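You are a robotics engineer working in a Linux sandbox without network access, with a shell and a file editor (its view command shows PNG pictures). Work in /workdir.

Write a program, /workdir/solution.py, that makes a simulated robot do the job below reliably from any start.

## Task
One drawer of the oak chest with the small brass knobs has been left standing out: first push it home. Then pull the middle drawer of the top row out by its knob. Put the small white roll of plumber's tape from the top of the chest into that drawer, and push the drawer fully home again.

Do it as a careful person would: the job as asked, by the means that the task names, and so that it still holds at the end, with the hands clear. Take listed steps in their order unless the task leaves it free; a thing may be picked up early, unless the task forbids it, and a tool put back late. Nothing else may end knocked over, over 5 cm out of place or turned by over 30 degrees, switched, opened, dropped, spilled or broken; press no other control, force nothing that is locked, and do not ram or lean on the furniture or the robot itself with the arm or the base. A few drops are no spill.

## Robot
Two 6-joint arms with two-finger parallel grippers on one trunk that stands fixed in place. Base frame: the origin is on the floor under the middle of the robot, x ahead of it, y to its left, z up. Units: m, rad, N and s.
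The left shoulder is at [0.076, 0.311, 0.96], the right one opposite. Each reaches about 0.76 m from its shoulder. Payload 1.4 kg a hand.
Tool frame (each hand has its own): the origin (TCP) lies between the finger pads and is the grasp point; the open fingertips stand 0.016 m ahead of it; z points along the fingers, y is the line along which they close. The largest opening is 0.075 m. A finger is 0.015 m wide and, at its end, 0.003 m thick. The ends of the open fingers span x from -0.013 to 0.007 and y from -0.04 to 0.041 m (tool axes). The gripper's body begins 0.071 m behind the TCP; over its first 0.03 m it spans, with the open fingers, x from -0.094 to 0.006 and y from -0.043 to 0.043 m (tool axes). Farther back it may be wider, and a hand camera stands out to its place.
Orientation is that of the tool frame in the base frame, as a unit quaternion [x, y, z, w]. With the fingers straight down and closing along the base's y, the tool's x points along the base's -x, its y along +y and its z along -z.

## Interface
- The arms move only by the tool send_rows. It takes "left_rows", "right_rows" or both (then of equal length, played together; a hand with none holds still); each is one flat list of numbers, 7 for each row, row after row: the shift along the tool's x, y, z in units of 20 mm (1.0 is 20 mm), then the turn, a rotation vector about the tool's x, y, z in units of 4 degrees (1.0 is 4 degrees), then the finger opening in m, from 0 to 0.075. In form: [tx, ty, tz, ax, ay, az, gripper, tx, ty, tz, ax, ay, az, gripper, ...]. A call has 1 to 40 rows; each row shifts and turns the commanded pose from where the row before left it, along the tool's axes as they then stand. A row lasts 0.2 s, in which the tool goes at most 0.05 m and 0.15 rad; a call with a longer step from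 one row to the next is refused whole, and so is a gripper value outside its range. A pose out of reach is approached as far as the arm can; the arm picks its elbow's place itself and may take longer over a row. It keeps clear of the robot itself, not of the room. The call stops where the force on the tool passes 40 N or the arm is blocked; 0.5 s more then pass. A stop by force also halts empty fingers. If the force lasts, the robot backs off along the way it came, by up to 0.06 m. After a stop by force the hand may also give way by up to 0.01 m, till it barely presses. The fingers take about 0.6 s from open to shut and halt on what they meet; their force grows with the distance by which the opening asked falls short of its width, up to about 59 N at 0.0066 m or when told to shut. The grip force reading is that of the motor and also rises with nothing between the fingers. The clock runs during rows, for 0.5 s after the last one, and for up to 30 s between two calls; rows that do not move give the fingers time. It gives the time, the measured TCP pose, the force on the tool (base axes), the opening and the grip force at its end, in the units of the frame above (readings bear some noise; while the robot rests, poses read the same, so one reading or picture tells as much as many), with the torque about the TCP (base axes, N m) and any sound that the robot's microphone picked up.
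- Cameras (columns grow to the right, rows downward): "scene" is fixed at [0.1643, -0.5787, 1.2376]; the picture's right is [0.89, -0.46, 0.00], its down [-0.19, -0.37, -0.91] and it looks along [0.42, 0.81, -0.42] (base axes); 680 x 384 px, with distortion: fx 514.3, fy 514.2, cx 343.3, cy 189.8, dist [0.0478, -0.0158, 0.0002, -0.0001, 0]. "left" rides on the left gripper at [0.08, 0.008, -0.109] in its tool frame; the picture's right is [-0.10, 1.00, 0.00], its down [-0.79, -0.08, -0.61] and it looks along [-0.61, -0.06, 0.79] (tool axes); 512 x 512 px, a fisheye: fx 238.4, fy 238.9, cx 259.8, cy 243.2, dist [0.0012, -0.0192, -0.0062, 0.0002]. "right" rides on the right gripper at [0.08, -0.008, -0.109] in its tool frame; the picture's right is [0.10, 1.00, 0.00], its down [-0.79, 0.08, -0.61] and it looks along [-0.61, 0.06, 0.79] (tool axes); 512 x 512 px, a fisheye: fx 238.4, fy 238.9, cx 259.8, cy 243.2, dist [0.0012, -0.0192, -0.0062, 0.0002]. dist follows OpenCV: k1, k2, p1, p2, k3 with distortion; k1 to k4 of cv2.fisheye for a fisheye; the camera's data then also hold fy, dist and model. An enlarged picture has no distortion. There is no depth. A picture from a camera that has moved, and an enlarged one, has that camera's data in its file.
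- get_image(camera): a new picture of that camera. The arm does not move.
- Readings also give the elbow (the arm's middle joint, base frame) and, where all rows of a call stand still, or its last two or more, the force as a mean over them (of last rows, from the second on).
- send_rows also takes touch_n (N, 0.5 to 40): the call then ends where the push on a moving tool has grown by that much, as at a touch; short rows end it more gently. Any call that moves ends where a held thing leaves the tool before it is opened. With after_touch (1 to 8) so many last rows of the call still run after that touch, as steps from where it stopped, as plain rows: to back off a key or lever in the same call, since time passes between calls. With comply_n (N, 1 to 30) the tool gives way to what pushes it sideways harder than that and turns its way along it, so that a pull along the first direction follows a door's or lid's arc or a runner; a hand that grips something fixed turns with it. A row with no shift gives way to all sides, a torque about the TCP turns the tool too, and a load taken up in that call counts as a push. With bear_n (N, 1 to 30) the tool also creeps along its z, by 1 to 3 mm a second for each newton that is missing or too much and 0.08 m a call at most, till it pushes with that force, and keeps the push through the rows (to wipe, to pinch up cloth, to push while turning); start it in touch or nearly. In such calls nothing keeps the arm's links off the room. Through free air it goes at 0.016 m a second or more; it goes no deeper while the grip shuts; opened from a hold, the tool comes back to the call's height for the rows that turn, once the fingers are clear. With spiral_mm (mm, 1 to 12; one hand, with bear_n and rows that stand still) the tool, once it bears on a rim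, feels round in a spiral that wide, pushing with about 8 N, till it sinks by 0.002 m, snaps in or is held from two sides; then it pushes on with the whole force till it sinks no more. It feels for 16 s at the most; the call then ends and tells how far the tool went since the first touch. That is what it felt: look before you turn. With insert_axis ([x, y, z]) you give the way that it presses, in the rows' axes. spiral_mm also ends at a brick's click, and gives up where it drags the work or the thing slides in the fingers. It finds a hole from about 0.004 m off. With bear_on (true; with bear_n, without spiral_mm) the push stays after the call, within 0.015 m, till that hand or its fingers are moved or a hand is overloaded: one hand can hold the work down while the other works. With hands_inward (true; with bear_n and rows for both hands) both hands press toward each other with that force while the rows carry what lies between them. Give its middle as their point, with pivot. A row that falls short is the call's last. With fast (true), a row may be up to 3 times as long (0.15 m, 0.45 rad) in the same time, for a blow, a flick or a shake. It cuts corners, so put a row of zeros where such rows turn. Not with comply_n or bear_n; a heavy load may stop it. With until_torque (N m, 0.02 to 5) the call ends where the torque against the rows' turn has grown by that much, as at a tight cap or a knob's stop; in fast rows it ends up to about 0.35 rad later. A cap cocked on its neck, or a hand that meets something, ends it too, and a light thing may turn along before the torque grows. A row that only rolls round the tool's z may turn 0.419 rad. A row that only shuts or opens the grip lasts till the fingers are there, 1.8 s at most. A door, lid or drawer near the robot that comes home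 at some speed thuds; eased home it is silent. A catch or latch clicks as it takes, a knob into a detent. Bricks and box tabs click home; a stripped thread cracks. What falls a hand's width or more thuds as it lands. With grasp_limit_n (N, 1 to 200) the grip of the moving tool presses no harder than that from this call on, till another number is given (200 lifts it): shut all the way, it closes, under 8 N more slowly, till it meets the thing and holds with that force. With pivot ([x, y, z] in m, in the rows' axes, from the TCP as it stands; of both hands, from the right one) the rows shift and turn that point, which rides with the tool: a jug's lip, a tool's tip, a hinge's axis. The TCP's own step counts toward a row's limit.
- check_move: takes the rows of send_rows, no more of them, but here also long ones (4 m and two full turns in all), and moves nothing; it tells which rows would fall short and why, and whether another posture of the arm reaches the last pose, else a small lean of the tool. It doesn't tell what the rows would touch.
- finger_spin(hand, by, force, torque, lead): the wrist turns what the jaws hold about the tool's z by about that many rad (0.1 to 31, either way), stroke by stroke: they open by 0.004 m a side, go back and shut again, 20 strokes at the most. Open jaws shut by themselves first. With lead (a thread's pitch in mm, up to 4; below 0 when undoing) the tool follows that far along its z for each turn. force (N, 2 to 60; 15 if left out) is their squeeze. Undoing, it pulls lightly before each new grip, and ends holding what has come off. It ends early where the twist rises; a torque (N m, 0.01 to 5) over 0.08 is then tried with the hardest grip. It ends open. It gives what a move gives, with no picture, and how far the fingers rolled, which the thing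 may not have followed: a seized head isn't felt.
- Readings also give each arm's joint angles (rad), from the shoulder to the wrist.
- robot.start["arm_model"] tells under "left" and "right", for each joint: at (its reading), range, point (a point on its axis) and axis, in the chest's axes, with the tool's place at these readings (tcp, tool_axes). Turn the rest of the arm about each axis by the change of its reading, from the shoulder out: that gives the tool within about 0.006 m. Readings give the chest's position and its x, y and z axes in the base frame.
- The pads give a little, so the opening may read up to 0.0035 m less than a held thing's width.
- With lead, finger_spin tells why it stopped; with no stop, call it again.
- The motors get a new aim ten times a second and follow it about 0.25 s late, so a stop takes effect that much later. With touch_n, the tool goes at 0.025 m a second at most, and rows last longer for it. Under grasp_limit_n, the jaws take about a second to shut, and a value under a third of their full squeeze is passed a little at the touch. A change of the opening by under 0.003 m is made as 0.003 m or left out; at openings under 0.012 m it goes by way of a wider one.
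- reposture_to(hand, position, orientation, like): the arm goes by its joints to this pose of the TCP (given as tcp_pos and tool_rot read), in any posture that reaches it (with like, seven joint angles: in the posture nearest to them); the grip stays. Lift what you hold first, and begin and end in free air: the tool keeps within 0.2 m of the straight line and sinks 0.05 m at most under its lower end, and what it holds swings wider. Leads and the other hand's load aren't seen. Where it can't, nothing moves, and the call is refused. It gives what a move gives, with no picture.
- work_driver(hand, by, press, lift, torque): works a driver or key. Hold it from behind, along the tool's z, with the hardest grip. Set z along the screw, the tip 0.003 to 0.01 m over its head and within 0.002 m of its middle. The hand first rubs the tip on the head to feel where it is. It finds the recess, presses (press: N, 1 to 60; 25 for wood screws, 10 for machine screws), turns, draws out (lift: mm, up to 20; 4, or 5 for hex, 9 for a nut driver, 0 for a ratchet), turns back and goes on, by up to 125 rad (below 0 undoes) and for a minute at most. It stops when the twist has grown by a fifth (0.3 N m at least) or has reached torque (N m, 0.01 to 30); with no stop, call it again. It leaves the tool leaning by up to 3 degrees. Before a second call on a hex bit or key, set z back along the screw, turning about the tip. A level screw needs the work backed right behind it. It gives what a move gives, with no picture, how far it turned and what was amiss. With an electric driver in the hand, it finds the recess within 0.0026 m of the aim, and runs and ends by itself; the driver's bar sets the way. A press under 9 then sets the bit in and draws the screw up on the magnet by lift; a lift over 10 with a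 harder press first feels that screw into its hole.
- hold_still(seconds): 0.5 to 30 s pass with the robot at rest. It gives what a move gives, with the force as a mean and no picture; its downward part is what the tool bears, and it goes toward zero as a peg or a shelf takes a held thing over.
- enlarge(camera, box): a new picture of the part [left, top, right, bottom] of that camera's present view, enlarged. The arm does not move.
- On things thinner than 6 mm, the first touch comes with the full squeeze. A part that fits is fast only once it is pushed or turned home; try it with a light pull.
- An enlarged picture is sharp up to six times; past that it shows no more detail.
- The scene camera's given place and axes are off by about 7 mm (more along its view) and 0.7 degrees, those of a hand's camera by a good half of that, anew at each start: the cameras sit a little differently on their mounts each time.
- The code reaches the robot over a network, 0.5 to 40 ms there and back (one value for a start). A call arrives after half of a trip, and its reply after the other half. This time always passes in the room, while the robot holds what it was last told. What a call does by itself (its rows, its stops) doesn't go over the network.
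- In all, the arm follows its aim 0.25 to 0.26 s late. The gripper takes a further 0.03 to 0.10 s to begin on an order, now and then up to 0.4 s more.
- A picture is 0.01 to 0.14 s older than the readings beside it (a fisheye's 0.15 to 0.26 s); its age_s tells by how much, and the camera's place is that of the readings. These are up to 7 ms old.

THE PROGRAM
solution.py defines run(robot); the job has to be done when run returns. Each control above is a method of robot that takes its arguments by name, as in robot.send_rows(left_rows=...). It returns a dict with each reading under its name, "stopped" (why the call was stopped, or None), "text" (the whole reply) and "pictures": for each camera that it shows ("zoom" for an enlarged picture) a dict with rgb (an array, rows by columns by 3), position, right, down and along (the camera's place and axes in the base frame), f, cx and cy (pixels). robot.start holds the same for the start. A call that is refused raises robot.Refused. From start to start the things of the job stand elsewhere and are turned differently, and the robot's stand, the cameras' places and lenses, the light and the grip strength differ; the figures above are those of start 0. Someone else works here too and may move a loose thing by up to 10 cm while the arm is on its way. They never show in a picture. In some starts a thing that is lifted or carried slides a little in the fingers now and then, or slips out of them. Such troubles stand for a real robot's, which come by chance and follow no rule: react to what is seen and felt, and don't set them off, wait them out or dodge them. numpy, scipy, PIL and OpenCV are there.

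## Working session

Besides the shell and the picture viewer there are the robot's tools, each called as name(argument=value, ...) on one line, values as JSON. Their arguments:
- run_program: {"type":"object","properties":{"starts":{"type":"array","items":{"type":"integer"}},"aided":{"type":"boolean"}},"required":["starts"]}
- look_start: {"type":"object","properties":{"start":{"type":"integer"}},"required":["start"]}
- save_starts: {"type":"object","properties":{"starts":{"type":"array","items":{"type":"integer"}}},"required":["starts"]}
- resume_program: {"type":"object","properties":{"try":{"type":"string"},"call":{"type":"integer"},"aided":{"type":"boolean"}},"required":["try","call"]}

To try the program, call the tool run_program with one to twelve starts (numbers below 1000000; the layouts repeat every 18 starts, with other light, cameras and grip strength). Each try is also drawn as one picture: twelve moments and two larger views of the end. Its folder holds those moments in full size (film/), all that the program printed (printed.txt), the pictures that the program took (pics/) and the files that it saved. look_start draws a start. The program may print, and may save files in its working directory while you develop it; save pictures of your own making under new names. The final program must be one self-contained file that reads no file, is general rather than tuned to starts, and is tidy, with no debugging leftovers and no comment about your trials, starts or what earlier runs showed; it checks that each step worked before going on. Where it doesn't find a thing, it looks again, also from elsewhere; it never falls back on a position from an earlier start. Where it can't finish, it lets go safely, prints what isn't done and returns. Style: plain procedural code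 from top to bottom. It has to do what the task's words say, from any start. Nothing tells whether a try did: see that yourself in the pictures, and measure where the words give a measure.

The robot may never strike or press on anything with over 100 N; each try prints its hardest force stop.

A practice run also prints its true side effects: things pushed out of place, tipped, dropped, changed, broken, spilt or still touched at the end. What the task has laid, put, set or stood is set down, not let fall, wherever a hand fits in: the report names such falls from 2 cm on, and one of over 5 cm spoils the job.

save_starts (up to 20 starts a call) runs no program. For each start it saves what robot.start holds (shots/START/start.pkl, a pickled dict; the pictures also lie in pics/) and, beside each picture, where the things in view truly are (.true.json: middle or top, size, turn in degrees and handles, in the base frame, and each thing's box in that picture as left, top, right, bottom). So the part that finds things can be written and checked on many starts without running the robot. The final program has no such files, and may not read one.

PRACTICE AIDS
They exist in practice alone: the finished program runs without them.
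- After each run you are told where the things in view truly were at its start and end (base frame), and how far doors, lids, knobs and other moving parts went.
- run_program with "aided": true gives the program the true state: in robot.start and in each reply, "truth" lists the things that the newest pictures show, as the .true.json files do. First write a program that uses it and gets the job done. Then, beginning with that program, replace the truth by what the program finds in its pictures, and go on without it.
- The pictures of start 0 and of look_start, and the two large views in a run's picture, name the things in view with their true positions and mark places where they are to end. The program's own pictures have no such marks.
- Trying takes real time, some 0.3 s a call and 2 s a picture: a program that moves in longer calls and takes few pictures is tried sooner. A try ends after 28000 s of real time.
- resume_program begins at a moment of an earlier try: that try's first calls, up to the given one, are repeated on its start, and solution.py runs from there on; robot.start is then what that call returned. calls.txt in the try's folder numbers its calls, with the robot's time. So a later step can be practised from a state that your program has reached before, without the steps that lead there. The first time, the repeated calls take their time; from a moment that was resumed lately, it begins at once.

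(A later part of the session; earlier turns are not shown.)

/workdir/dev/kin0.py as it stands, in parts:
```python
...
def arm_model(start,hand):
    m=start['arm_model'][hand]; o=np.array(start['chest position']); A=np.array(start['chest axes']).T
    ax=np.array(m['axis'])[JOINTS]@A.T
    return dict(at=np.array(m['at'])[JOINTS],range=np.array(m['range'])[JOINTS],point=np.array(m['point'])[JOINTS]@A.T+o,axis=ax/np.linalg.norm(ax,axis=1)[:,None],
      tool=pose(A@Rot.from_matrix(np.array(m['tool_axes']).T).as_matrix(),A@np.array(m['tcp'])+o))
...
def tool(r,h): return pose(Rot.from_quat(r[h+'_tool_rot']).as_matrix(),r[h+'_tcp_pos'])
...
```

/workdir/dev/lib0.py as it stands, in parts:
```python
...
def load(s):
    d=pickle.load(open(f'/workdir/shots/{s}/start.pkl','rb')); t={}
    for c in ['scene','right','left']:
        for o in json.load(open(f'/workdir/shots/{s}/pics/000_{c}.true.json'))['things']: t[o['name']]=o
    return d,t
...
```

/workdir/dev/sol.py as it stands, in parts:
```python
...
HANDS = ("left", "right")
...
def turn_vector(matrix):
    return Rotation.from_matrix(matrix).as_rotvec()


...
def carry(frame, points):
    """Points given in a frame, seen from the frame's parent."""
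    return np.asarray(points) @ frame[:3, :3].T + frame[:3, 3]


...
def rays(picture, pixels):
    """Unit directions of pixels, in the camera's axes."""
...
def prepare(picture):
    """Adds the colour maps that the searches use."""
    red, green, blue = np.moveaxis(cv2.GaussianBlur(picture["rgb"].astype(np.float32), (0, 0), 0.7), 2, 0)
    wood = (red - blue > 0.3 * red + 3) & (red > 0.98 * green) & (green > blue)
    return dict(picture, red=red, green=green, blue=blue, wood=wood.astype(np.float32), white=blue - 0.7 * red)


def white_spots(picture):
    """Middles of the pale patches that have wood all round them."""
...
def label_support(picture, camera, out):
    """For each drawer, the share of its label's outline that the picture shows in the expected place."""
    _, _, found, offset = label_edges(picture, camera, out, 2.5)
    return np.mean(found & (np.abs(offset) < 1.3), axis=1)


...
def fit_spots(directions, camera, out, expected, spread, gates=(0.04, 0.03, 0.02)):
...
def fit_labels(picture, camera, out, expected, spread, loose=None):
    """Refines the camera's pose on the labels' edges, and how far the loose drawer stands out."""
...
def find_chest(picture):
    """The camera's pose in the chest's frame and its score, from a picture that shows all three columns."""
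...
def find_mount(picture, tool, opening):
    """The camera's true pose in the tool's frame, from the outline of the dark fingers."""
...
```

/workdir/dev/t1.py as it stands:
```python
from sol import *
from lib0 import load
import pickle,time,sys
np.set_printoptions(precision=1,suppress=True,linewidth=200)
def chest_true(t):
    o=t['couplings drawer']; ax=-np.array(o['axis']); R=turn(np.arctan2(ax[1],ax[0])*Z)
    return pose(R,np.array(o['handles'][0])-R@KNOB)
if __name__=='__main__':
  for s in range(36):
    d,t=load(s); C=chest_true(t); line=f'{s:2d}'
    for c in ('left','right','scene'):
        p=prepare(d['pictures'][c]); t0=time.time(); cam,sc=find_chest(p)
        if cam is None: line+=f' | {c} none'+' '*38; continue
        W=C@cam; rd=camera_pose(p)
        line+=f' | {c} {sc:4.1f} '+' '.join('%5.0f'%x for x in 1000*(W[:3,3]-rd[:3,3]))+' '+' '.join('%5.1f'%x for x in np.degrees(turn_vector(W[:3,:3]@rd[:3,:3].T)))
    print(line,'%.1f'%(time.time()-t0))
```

run_program(starts=[5,9,14], aided=true)

```text
start 5: the program ran to its end; ended at 187 s after 118 calls; force stops 0; side effects: none; picture: runs/008_start5/film.png
truly, at the start (base frame, m): elbows drawer middle [0.539, 0.167, 0.765], slid to 0.12 (shut 0.0, open 0.2); couplings drawer middle [0.659, -0.05, 0.765], slid to 0.0 (shut 0.0, open 0.2); thread tape middle [0.621, 0.107, 0.866], turned -81.0 degrees; copper elbow middle [0.567, 0.172, 0.744], turned -95.0 degrees; copper elbow middle [0.567, 0.231, 0.744], turned -105.0 degrees
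truly, at the end (base frame, m): elbows drawer middle [0.539, 0.167, 0.765], slid to 0.12 (shut 0.0, open 0.2); couplings drawer middle [0.659, -0.05, 0.765], slid to 0.0 (shut 0.0, open 0.2); thread tape middle [0.621, 0.107, 0.866], turned -81.0 degrees
truly, parts that move: elbows drawer slides from 0 (shut) to 200 (open) mm: 120 at the start, 120 to 120 on the way, 120 at the end; couplings drawer slides from 0 (shut) to 200 (open) mm: 0 at the start, 0 to 0 on the way, 0 at the end; hinges drawer slides from 0 (shut) to 200 (open) mm: 0 at the start, 0 to 0 on the way, 0 at the end; bobbers drawer slides from 0 (shut) to 200 (open) mm: 0 at the start, 0 to 0 on the way, 0 at the end; pipe caps drawer slides from 0 (shut) to 200 (open) mm: 0 at the start, 0 to 0 on the way, 0 at the end; knobs drawer slides from 0 (shut) to 200 (open) mm: 0 at the start, 0 to 0 on the way, 0 at the end; brackets drawer slides from 0 (shut) to 200 (open) mm: 0 at the start, 0 to 0 on the way, 0 at the end; sinkers drawer slides from 0 (shut) to 200 (open) mm: 0 at the start, 0 to 0 on the way, 0 at the end
left [ 3. -1.  3.] 10.8
left [ 1. -1. -2.] 16.1
left [-2.  1. -0.] 19.6
left [-0. -0.  1.] 23.1
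left [ 1.  0. -0.] 26.4
left [ 1.  3. -2.] 29.0
left [-2.  2. -3.] 32.1
left [ 2. -1.  2.] 36.8
left [ 0. -0. -2.] 43.4
left [-2. -4. -2.] 47.6
left [1. 0. 2.] 51.2
left [-1.  3.  2.] 53.3
left [ 3. -2. -1.] 55.3
left [-2.  1.  3.] 57.5
left [ 1.  1. -0.] 62.2
left [ 1. -1.  1.] 67.3
left [-0. -1.  3.] 72.2
left [-0.  2. -4.] 77.5
left [ 1. -0. -4.] 82.8
left [ 0. -1. -0.] 88.1
left [-0. -0. -1.] 92.2
left [-1. -0.  0.] 95.7
right [ 1. -1. -1.] 108.7
right [ 0.  1. -1.] 113.2
right [-3.  0.  0.] 117.2
right [ 0. -1. -2.] 121.6
right [-1.  1.  2.] 125.3
right [ 1. -2.  4.] 128.5
right [ 2. -1. -3.] 131.1
right [ 1. -1. -1.] 134.2
right [ 0. -0.  1.] 138.9
right [-1. -4.  1.] 141.8
right [-1. -1. -3.] 146.1
right [-1. -3.  1.] 149.7
right [-1.  2.  2.] 152.3
right [-1. -2.  0.] 155.1
right [-3. -1.  3.] 159.1
right [-1.  1. -1.] 161.1
right [ 1. -1. -0.] 164.3
right [ 0. -3.  1.] 167.3
right [1. 0. 3.] 170.8
right [-4.  1. -3.] 174.9
right [ 2. -1. -1.] 179.6
right [2. 3. 1.] 183.2

start 9: the program ran to its end; ended at 189 s after 120 calls; force stops 0; side effects: none; picture: runs/008_start9/film.png
truly, at the start (base frame, m): elbows drawer middle [0.539, 0.167, 0.765], slid to 0.12 (shut 0.0, open 0.2); couplings drawer middle [0.659, -0.05, 0.765], slid to 0.0 (shut 0.0, open 0.2); thread tape middle [0.594, 0.101, 0.866], turned 33.0 degrees; pipe caps drawer middle [0.659, -0.267, 0.765], slid to 0.0 (shut 0.0, open 0.2); brackets drawer middle [0.659, -0.267, 0.655], slid to 0.0 (shut 0.0, open 0.2); copper elbow middle [0.567, 0.172, 0.744], turned -95.0 degrees; copper elbow middle [0.567, 0.231, 0.744], turned -105.0 degrees; knobs drawer middle [0.659, -0.05, 0.655], slid to 0.0 (shut 0.0, open 0.2); line drawer middle [0.659, -0.267, 0.545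], slid to 0.0 (shut 0.0, open 0.2)
truly, at the end (base frame, m): elbows drawer middle [0.539, 0.167, 0.765], slid to 0.12 (shut 0.0, open 0.2); couplings drawer middle [0.659, -0.05, 0.765], slid to 0.0 (shut 0.0, open 0.2); thread tape middle [0.594, 0.101, 0.866], turned 33.0 degrees
truly, parts that move: elbows drawer slides from 0 (shut) to 200 (open) mm: 120 at the start, 120 to 120 on the way, 120 at the end; couplings drawer slides from 0 (shut) to 200 (open) mm: 0 at the start, 0 to 0 on the way, 0 at the end; pipe caps drawer slides from 0 (shut) to 200 (open) mm: 0 at the start, 0 to 0 on the way, 0 at the end; brackets drawer slides from 0 (shut) to 200 (open) mm: 0 at the start, 0 to 0 on the way, 0 at the end; knobs drawer slides from 0 (shut) to 200 (open) mm: 0 at the start, 0 to 0 on the way, 0 at the end; line drawer slides from 0 (shut) to 200 (open) mm: 0 at the start, 0 to 0 on the way, 0 at the end; hinges drawer slides from 0 (shut) to 200 (open) mm: 0 at the start, 0 to 0 on the way, 0 at the end; bobbers drawer slides from 0 (shut) to 200 (open) mm: 0 at the start, 0 to 0 on the way, 0 at the end
left [ 2.  1. -2.] 12.3
left [-0. -1.  0.] 17.6
left [-0. -1. -0.] 21.1
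left [-1.  2. -2.] 24.6
left [ 0. -1. -1.] 27.9
left [ 1. -0.  0.] 31.6
left [-2.  0.  1.] 34.7
left [ 1. -1. -0.] 39.2
left [ 1.  0. -0.] 44.7
left [-1.  1. -4.] 50.0
left [ 1.  1. -0.] 54.7
left [2. 2. 2.] 56.8
left [ 2.  2. -3.] 58.8
left [-3.  1.  2.] 61.0
left [-1. -3.  1.] 64.6
left [ 0. -1. -2.] 69.9
left [-0.  0. -4.] 74.6
left [ 1. -1.  0.] 80.1
left [ 2. -1.  0.] 84.2
left [-2. -1. -0.] 89.5
left [-2.  1. -1.] 93.7
left [ 1. -0.  2.] 97.2
right [-0. -1. -1.] 108.6
right [ 1.  2. -1.] 112.0
right [1. 3. 0.] 116.0
right [ 0. -2. -2.] 120.3
right [-1. -2.  2.] 123.9
right [-1.  2.  4.] 127.1
right [ 3. -1. -3.] 129.7
right [-2. -3. -0.] 132.9
right [ 1. -1.  2.] 136.4
right [ 1. -0. -0.] 140.5
right [1. 0. 0.] 144.8
right [-1.  1.  0.] 149.5
right [-4.  1.  1.] 152.0
right [1. 2. 0.] 155.9
right [-2.  2. -1.] 159.9
right [ 1.  0. -4.] 161.9
right [-1.  2.  2.] 164.1
right [ 1.  1. -1.] 168.2
right [-0.  2. -4.] 170.5
right [-0.  2.  0.] 174.7
right [ 1. -4. -3.] 178.2
right [-3.  0. -2.] 184.1

start 14: the program ran to its end; ended at 179 s after 119 calls; force stops 0; side effects: none; picture: runs/008_start14/film.png
truly, at the start (base frame, m): elbows drawer middle [0.589, 0.167, 0.765], slid to 0.12 (shut 0.0, open 0.2); couplings drawer middle [0.709, -0.05, 0.765], slid to 0.0 (shut 0.0, open 0.2); thread tape middle [0.656, 0.073, 0.866], turned 30.0 degrees; pipe caps drawer middle [0.709, -0.267, 0.765], slid to 0.0 (shut 0.0, open 0.2); copper elbow middle [0.543, 0.122, 0.744], turned -84.0 degrees; brackets drawer middle [0.709, -0.267, 0.655], slid to 0.0 (shut 0.0, open 0.2); copper elbow middle [0.617, 0.172, 0.744], turned -95.0 degrees; copper elbow middle [0.617, 0.231, 0.744], turned -105.0 degrees
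truly, at the end (base frame, m): elbows drawer middle [0.589, 0.167, 0.765], slid to 0.12 (shut 0.0, open 0.2); couplings drawer middle [0.709, -0.05, 0.765], slid to 0.0 (shut 0.0, open 0.2); thread tape middle [0.656, 0.073, 0.866], turned 30.0 degrees
truly, parts that move: elbows drawer slides from 0 (shut) to 200 (open) mm: 120 at the start, 120 to 120 on the way, 120 at the end; couplings drawer slides from 0 (shut) to 200 (open) mm: 0 at the start, 0 to 0 on the way, 0 at the end; pipe caps drawer slides from 0 (shut) to 200 (open) mm: 0 at the start, 0 to 0 on the way, 0 at the end; brackets drawer slides from 0 (shut) to 200 (open) mm: 0 at the start, 0 to 0 on the way, 0 at the end; hinges drawer slides from 0 (shut) to 200 (open) mm: 0 at the start, 0 to 0 on the way, 0 at the end; bobbers drawer slides from 0 (shut) to 200 (open) mm: 0 at the start, 0 to 0 on the way, 0 at the end; knobs drawer slides from 0 (shut) to 200 (open) mm: 0 at the start, 0 to 0 on the way, 0 at the end; sinkers drawer slides from 0 (shut) to 200 (open) mm: 0 at the start, 0 to 0 on the way, 0 at the end
left [4. 1. 2.] 9.8
left [-1.  2.  1.] 13.6
left [-0. -1. -2.] 17.2
left [0. 1. 2.] 20.9
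left [ 0. -0. -2.] 24.1
left [-1.  3. -2.] 26.5
left [ 2.  2. -2.] 29.7
left [-0. -2. -0.] 33.5
left [-1.  0. -2.] 36.9
left [-0.  1. -1.] 39.6
left [-1.  0.  0.] 44.2
left [4. 3. 1.] 46.4
left [-1.  1.  0.] 49.7
left [ 1. -1.  1.] 53.1
left [2. 0. 2.] 55.3
left [ 1.  1. -3.] 57.8
left [-3. -1.  2.] 63.0
left [ 1. -1. -2.] 68.1
left [ 1. -2. -0.] 71.3
left [ 1. -1. -1.] 76.0
left [ 0. -0. -0.] 81.1
left [ 0.  1. -3.] 85.5
right [-1.  0. -3.] 96.5
right [ 2. -1.  3.] 100.1
right [-2.  2. -2.] 103.4
right [-0.  1.  4.] 107.2
right [ 0. -0. -2.] 111.5
right [-1. -1.  1.] 115.1
right [-1. -1.  3.] 118.2
right [ 1. -1. -0.] 121.9
right [-2.  1. -1.] 126.2
right [1. 0. 1.] 129.6
right [ 1.  1. -2.] 134.3
right [ 3. -1.  3.] 139.8
right [-0.  0.  4.] 142.9
right [ 1.  1. -1.] 147.6
right [ 1. -1. -0.] 150.6
right [-3. -3.  2.] 153.0
right [ 1. -0. -2.] 156.6
right [-0.  0.  1.] 160.3
right [-0. -0. -1.] 165.4
right [ 1.  0. -1.] 167.3
right [-0.  3.  2.] 171.4
right [ 1. -1. -2.] 174.7
```

```bash
cd /workdir/dev && cat > t12.py <<'E'
from sol import *
import pickle, kin0
from lib0 import load
from t1 import chest_true
np.set_printoptions(precision=1,suppress=True,linewidth=200)
D={}
for s in (5,9,14):
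    L=pickle.load(open(f'../runs/008_start{s}/log.pkl','rb')); d,t=load(s); C=chest_true(t); out=np.zeros(18); out[0]=0.12
    for h in HANDS:
        l=[(r,prepare(p)) for hh,r,p in L if hh==h]
        M=find_mount(l[0][1],kin0.tool(l[0][0],h),0.075); cam,_=find_chest(l[0][1]); E=np.linalg.inv(kin0.tool(l[0][0],h))@C@cam@np.linalg.inv(M)
        D[s,h]=[]
        for r,p in l:
            T=kin0.tool(r,h); ex=np.linalg.inv(C)@T@E@M; sp=np.array([.01]*3+[.03]*3)
            cam=fit_spots(rays(p,white_spots(p)),ex,out,ex,sp,(0.07,0.05,0.03,0.02))
            cam,_=fit_labels(p,cam,out,ex,sp*3); sup=label_support(p,cam,out); W=C@cam@np.linalg.inv(M); e=np.linalg.inv(T)@W
            if (sup>0.7).sum()>=5: D[s,h].append((np.array(r[h+'_joint angles'])[kin0.JOINTS],T,W))
            if s==5: print(s,h,(sup>0.7).sum(),1000*e[:3,3],np.degrees(turn_vector(e[:3,:3])),1000*(W-T)[:3,3],r[h+'_joint angles'])
pickle.dump(D,open('err.pkl','wb')); print({k:len(v) for k,v in D.items()})
E
python t12.py; cat > t13.py <<'E'
from sol import *
import pickle, kin0
from lib0 import load
np.set_printoptions(precision=1,suppress=True,linewidth=200)
D=pickle.load(open('err.pkl','rb'))
for (s,h),l in D.items():
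    m=kin0.arm_model(load(s)[0],h); B=[];y=[]
    for q,T,W in l:
        F,P,A=kin0.fk(m,q); J=np.vstack([np.cross(A,F[:3,3]-P).T,0.15*A.T]); R=T[:3,:3]
        com=[(P[1]+P[2])/2,(P[2]+P[3])/2,carry(F,[-0.04,0,-0.13])]; ms=[1.2,1.0,1.4]
        tq=[sum(mm*np.cross(c-P[j],-9.8*Z)@A[j] for c,mm in list(zip(com,ms))[min(j-1,2):]) for j in (1,2,3,4)]
        B.append(dict(tool=np.block([[R,0*R],[0*R,0.15*R]]),tp=np.vstack([R,0*R]),base=np.vstack([np.eye(3),0*R]),joint=J,sag=J[:,1:5]*tq))
        y.append(np.r_[W[:3,3]-T[:3,3],0.15*turn_vector(W[:3,:3]@R.T)])
    y=np.concatenate(y)
    for keys in (['tool'],['tool','base'],['joint'],['joint','tp'],['joint','tool'],['joint','tool','base'],['joint','tool','sag'],['joint','tp','sag','base']):
        Am=np.vstack([np.hstack([b[k] for k in keys]) for b in B]); x=np.linalg.lstsq(Am,y,rcond=1e-4)[0]; e=(y-Am@x).reshape(-1,6)
        print(s,h,'+'.join(keys).ljust(20),1000*e[:,:3].std(0),np.degrees(e[:,3:].std(0)/0.15),1000*x if keys in (['joint','tool'],['joint','tp','sag','base']) else '')
E
python t13.py
```

```text
5 left 15 [-1.1 -2.6 -1.1] [-0.1 -2.  -7. ] [ 1.1 -2.6  1.1] [0.421, 0.075, 0.0, 1.553, 1.513, 1.56, 0.414]
5 left 0 [-1.9 -8.5  1.5] [ 0.8  0.4 -8.3] [ 8.8 -0.4  0.1] [0.597, 0.367, 0.0, 2.356, 0.642, 2.241, 1.92]
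5 left 5 [ 0.4 -2.3 -2.6] [-0.7 -1.1 -7.1] [-3.1 -1.6  0.4] [1.161, 0.66, 0.0, 1.641, -0.138, 2.428, 0.37]
5 left 16 [-1.1 -4.2 -2.1] [-0.1 -1.5 -7. ] [-0.4 -4.1  2.5] [0.712, 0.34, 0.0, 1.845, 0.522, 1.843, 0.59]
5 left 12 [ 0.8 -5.4 -1. ] [-1.2 -1.2 -7. ] [-4.8 -2.8 -0.3] [1.161, 0.346, 0.0, 1.677, 0.536, 1.859, 0.213]
5 left 13 [ 0.2 -4.4 -3.3] [-0.7 -1.3 -7.3] [-4.3 -3.3 -0.4] [1.018, 0.433, 0.0, 2.079, -0.075, 2.342, 0.07]
5 left 8 [-0.  -4.5 -3.1] [ 0.2 -1.2 -7.1] [-1.3 -4.7  2.5] [0.78, 0.602, 0.0, 1.239, 0.789, 2.126, 0.822]
5 left 15 [-1.1 -3.3 -0.4] [-0.3 -1.4 -7.4] [ 0.4 -3.5  0.5] [0.813, 0.384, 0.0, 1.67, 0.78, 1.92, 0.62]
5 left 2 [-1.2 -6.4 -5.1] [-1.4 -0.7 -6. ] [-7.5  1.9  2.8] [0.644, 0.403, 0.0, 1.888, -0.234, 1.044, -0.326]
5 left 13 [-0.6 -4.8  3.1] [ 0.5 -0.5 -7.9] [ 4.9 -2.1 -2.1] [1.061, 1.216, 0.0, 0.801, 1.264, 2.185, 1.834]
5 left 7 [-1.1 -5.5 -5.4] [-1.4 -1.  -6.4] [-7.4  0.   2.4] [0.756, 0.119, 0.0, 2.142, -0.093, 1.485, -0.368]
5 left 0 [-1.2 -2.3 -1. ] [-0.1 -2.  -7. ] [ 0.8 -2.1  1.7] [0.386, -0.028, 0.0, 2.07, 0.342, 2.168, 0.579]
5 left 6 [-0.1 -4.1 -1.5] [ 0.2 -0.6 -8. ] [ 1.3 -4.1  0.8] [0.92, 0.316, 0.0, 1.721, 1.068, 2.431, 1.443]
5 left 1 [-1.2 -3.7 -3.1] [ 0.2 -1.4 -7.5] [-0.1 -4.2  2.8] [0.599, 0.258, 0.0, 1.831, 0.459, 2.299, 0.731]
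5 left 10 [ 0.1 -3.6 -1.8] [-0.1 -1.  -7.6] [-0.9 -3.8  0.6] [1.03, 0.37, 0.0, 1.705, 0.667, 2.447, 0.922]
5 left 10 [ 2.1 -3.2 -4.9] [-2.1 -0.5 -6.1] [-4.2  3.7  2.7] [0.099, -0.038, 0.0, 2.054, 0.862, 1.073, -1.274]
5 left 2 [-0.3 -2.2 -4. ] [-0.9 -0.8 -6.4] [-3.9  1.3  2.1] [0.974, 0.698, 0.0, 1.595, -0.318, 1.648, 0.154]
5 left 0 [-1.2 -2.3 -1. ] [-0.1 -2.  -7. ] [ 1.  -1.9  1.9] [0.745, 0.04, 0.0, 1.997, 0.658, 2.7, 1.251]
5 left 12 [-0.8  0.2  0.6] [-0.5 -1.3 -7. ] [ 1.  -0.  -0.1] [0.934, 1.321, 0.0, 0.665, 0.653, 1.82, 0.674]
5 left 8 [-1.7 -2.  -1.8] [-0.3 -1.6 -6.7] [ 0.6 -2.   2.4] [0.204, 0.604, 0.0, 1.038, 1.089, 1.562, 0.101]
5 left 13 [-0.5 -2.6  0.8] [ 0.1 -1.1 -6.9] [ 1.  -2.6 -0.1] [1.031, 1.075, 0.0, 1.136, 0.574, 1.986, 1.072]
5 left 12 [-0.5 -4.9 -1.7] [-1.3 -1.3 -6.9] [-4.4 -2.5  1.3] [1.082, 0.113, 0.0, 2.049, 0.335, 1.724, 0.084]
5 left 7 [-2.5 -4.1 -5.6] [-0.8 -1.3 -6.5] [-5.4 -1.2  4.9] [0.557, 0.145, 0.0, 2.375, -0.445, 1.527, -0.033]
5 right 13 [-3.6 -4.6  2. ] [-0.3  2.3  1.6] [ 3.6 -4.6 -2. ] [0.693, 0.148, 0.0, 1.468, 1.522, 1.574, 0.691]
5 right 10 [  3.4 -11.6  10.1] [0.1 2.8 0.2] [  6.3 -10.5  -9.9] [1.021, 0.7, 0.0, 1.131, 0.805, 2.03, 0.653]
5 right 15 [ 1.9 -1.5  2. ] [-2.6  0.8  1.6] [ 0.  -1.9 -2.5] [0.197, 0.168, 0.0, 1.979, 0.714, 1.422, -0.447]
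5 right 6 [1.1 2.2 3.4] [-0.1  2.8  0.5] [ 2.   0.9 -3.5] [-0.073, 0.25, 0.0, 1.742, 0.892, 1.88, 0.894]
5 right 11 [83.1 -9.1 69.3] [-1.5 -1.8  2.6] [   2.3    1.3 -108.6] [-0.377, 0.082, 0.0, 1.991, 0.901, 0.682, -1.267]
5 right 16 [-2.2 -7.2 11. ] [ 1.6  2.  -0.2] [ 4.9 -9.7 -7.8] [0.939, 0.216, 0.0, 1.773, 0.908, 2.26, 1.391]
5 right 16 [-0.7  0.3  4.7] [-1.9  1.9  1.3] [ 2.6  0.3 -4. ] [0.014, 0.449, 0.0, 2.257, 0.003, 1.581, -0.012]
5 right 5 [ 7.1 -1.3  6.6] [-1.5  2.1  1.5] [ 2.6  0.6 -9.4] [-0.026, -0.283, 0.0, 2.473, -0.141, 1.333, 0.056]
5 right 15 [-4.9 -2.4  5.4] [1.2 2.1 1. ] [ 2.6 -6.  -4. ] [0.508, -0.051, 0.0, 2.232, 0.853, 1.827, 1.306]
5 right 6 [2.3 2.6 7.4] [-0.7  2.6 -0.2] [ 3.7 -0.6 -7.3] [0.199, -0.365, 0.0, 2.154, 0.895, 2.173, 0.7]
5 right 6 [-0.5  1.4  4.4] [2.  1.1 0.6] [ 1.7 -2.1 -3.7] [0.204, 0.012, 0.0, 2.246, 0.88, 1.941, 1.925]
5 right 2 [7.4 1.6 9. ] [-1.   2.6  0.3] [  5.    1.  -10.6] [0.003, -0.276, 0.0, 2.306, 0.126, 1.93, 0.414]
5 right 11 [ 8.2 -9.2  2.7] [-1.1  2.4  1.2] [ 2.6 -9.5 -7.9] [0.941, -0.171, 0.0, 2.079, 0.552, 1.623, 0.187]
5 right 10 [ 9.8 -8.4  1.5] [-1.7  2.1  1.4] [ 2.9 -7.9 -9.9] [0.702, 0.515, 0.0, 2.499, -0.874, 1.384, 0.009]
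5 right 4 [ 10.2 -11.9   4.5] [-1.   2.8  0.8] [  5.6 -10.8 -10.8] [1.086, 0.394, 0.0, 1.492, 0.497, 1.712, 0.213]
5 right 8 [ 1.9 -2.6  1.9] [-1.8  0.9  2.7] [ 1.4 -0.8 -3.4] [-0.194, 0.037, 0.0, 2.169, 0.087, 0.74, -0.127]
5 right 11 [ 7.9 -2.8  2.8] [-2.2  0.9  2.3] [ 1.4 -3.4 -8.1] [0.154, -0.188, 0.0, 2.745, -0.38, 1.042, -0.408]
5 right 0 [-13.7   2.2  13.9] [-1.1  4.9 -1.1] [ 6.2 18.6 -1.5] [-0.246, 0.244, 0.0, 1.71, 0.979, 0.871, -1.326]
5 right 12 [ 4.8 -7.3  2.5] [-2.2  1.8  1.6] [ 2.1 -8.  -3.8] [0.576, 0.698, 0.0, 1.377, 0.803, 1.508, -0.171]
5 right 7 [ 4.8 -1.8  2.9] [-2.4 -0.5  2.7] [ 2.2 -1.7 -5.2] [0.171, 0.192, 0.0, 1.848, 0.572, 0.89, -1.014]
5 right 18 [2.1 0.1 5.8] [-2.1  1.4  1.7] [ 2.4  0.9 -5.7] [-0.096, 0.449, 0.0, 2.459, -0.503, 1.332, -0.202]
5 right 1 [ 9.2 -7.5  4.5] [-0.3  2.1  0.9] [  1.9  -5.8 -11.2] [0.503, 0.391, 0.0, 1.587, 0.164, 1.477, 0.113]
5 right 2 [-15.1  -1.3  -8.6] [-2.5  4.9  2.2] [ 6.7  6.8 14.6] [-0.19, 0.061, 0.0, 2.11, 0.815, 1.101, -1.143]
{(5, 'left'): 17, (5, 'right'): 18, (9, 'left'): 17, (9, 'right'): 18, (14, 'left'): 15, (14, 'right'): 18}
5 left tool                 [1.6 1.3 1.7] [0.6 0.4 0.3] 
5 left tool+base            [1.  1.2 1.8] [0.6 0.4 0.3] 
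5 left joint                [1.1 1.8 2.5] [0.3 0.4 0.3] 
5 left joint+tp             [1.2 1.7 1.8] [0.3 0.3 0.3] 
5 left joint+tool           [1.1 1.5 1.6] [0.4 0.3 0.2] [  -2.8   -2.    15.2  -23.6    1.5 -831.5   -0.7  -40.7   -4.1   -9.1  -13.2 -949.4]
5 left joint+tool+base      [1.1 1.1 1. ] [0.3 0.2 0.2] 
5 left joint+tool+sag       [0.9 1.3 1. ] [0.4 0.2 0.2] 
5 left joint+tp+sag+base    [0.9 1.1 1. ] [0.2 0.2 0.3] [ -6.4 -16.4  -2.7 -21.3   9.  112.6  -1.2  -0.5  -3.3   1.6   1.4  -1.2 -12.1  -4.7   1.2  -3.6]
5 right tool                 [ 4.1  4.3 23.5] [1.4 0.8 0.4] 
5 right tool+base            [ 2.1  4.4 23.4] [1.4 0.8 0.4] 
5 right joint                [ 2.4  4.3 24.1] [0.6 0.5 0.5] 
5 right joint+tp             [ 2.4  4.  23.9] [0.7 0.5 0.5] 
5 right joint+tool           [ 2.1  4.2 22.9] [1.7 1.2 0.8] [    -4.1      7.8     10.     -13.8     16.   13278.8      4.5   -584.3      5.1    -29.6     23.7 -13258.5]
5 right joint+tool+base      [ 1.8  2.5 22.8] [1.4 1.1 0.8] 
5 right joint+tool+sag       [ 2.5  5.1 22.8] [1.5 1.1 0.6] 
5 right joint+tp+sag+base    [ 2.8  3.2 22.7] [1.3 0.8 0.7] [ 15.2 -22.9  53.3   9.8  -2.8  35.3   2.   -0.3  -0.9  -0.   -0.8 -19.8 127.6  18.3  -5.5  -4. ]
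9 left tool                 [1.4 1.6 1.7] [0.3 0.2 0.3] 
9 left tool+base            [1.4 1.1 1.3] [0.3 0.2 0.3] 
9 left joint                [1.5 1.1 0.9] [0.2 0.2 0.2] 
9 left joint+tp             [1.1 1.1 0.8] [0.2 0.3 0.2] 
9 left joint+tool           [1.1 1.2 0.7] [0.2 0.2 0.2] [ -9.5  11.7 -10.    6.1  -6.  263.   -0.3  12.2   0.1   5.3   2.7 323.9]
9 left joint+tool+base      [0.8 0.8 0.7] [0.2 0.2 0.2] 
9 left joint+tool+sag       [1.1 1.  0.6] [0.1 0.1 0.2] 
9 left joint+tp+sag+base    [0.7 0.8 0.6] [0.1 0.2 0.2] [ -6.4 -12.2  -7.9   8.6  -7.4 -57.7  -0.8  -0.6  -0.8   1.1   1.7   6.9  14.6   3.7  -2.4  -3.2]
9 right tool                 [1.9 1.9 2.7] [1.  0.8 0.3] 
9 right tool+base            [1.8 1.7 2.9] [1.  0.8 0.3] 
9 right joint                [1.4 1.4 2.4] [0.3 0.2 0.2] 
9 right joint+tp             [1.3 1.2 2.2] [0.3 0.2 0.2] 
9 right joint+tool           [1.3 1.2 2. ] [0.4 0.3 0.2] [  -8.6   -4.6   12.8  -27.8  -27.6  901.4   -0.2  -39.8   -2.6    4.5   -3.9 -922.3]
9 right joint+tool+base      [0.9 1.2 1.7] [0.3 0.3 0.2] 
9 right joint+tool+sag       [1.1 1.4 1.3] [0.3 0.2 0.2] 
9 right joint+tp+sag+base    [1.  1.2 1.3] [0.3 0.2 0.2] [ -9.1 -15.5  -1.4 -30.4 -25.4 -20.8  -0.7   0.6  -1.5   1.8   1.4   8.2  -3.5  -3.4  -0.3  -1.1]
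14 left tool                 [3.  2.1 2.3] [0.4 0.8 0.4] 
14 left tool+base            [1.7 1.7 2.1] [0.4 0.8 0.4] 
14 left joint                [1.1 1.7 1. ] [0.3 0.2 0.3] 
14 left joint+tp             [1.  1.7 0.9] [0.3 0.2 0.3] 
14 left joint+tool           [1.  1.6 0.9] [0.3 0.2 0.2] [ -8.3  19.  -11.9  18.   14.8 130.6  -0.9   4.7  -1.3  -0.1  -7.2 118.1]
14 left joint+tool+base      [0.9 0.9 0.9] [0.3 0.2 0.2] 
14 left joint+tool+sag       [0.8 1.5 0.7] [0.3 0.1 0.2] 
14 left joint+tp+sag+base    [0.9 0.8 0.8] [0.2 0.2 0.3] [ -1.  -22.2  10.5  17.5  18.3  18.1  -0.3  -0.2  -3.7   1.9  -0.1   1.8  -8.6   7.2  -1.9  -5.1]
14 right tool                 [ 2.6  4.2 31.9] [1.8 1.5 0.5] 
14 right tool+base            [ 2.3  4.3 31.8] [1.8 1.5 0.5] 
14 right joint                [ 3.5  5.6 30.6] [0.9 0.7 0.5] 
14 right joint+tp             [ 3.1  4.9 30.7] [0.8 0.6 0.5] 
14 right joint+tool           [ 3.4  5.  30.3] [1.1 1.3 0.6] [  2.6 -77.7  43.2 -34.   10.6 -42.4   0.9   6.4  -1.5 -35.6   6.3  57.3]
14 right joint+tool+base      [ 6.   6.  28.8] [1.3 1.2 0.6] 
14 right joint+tool+sag       [ 4.4  4.6 26.3] [1.6 1.8 0.5] 
14 right joint+tp+sag+base    [ 3.5  4.8 25.9] [1.6 1.6 0.4] [  0.1  59.   88.1  16.6 -20.6  11.5  -3.1   2.9  -5.5 -15.7 -25.4 -16.8 -57.2 -10.1  -6.6 -17. ]
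```

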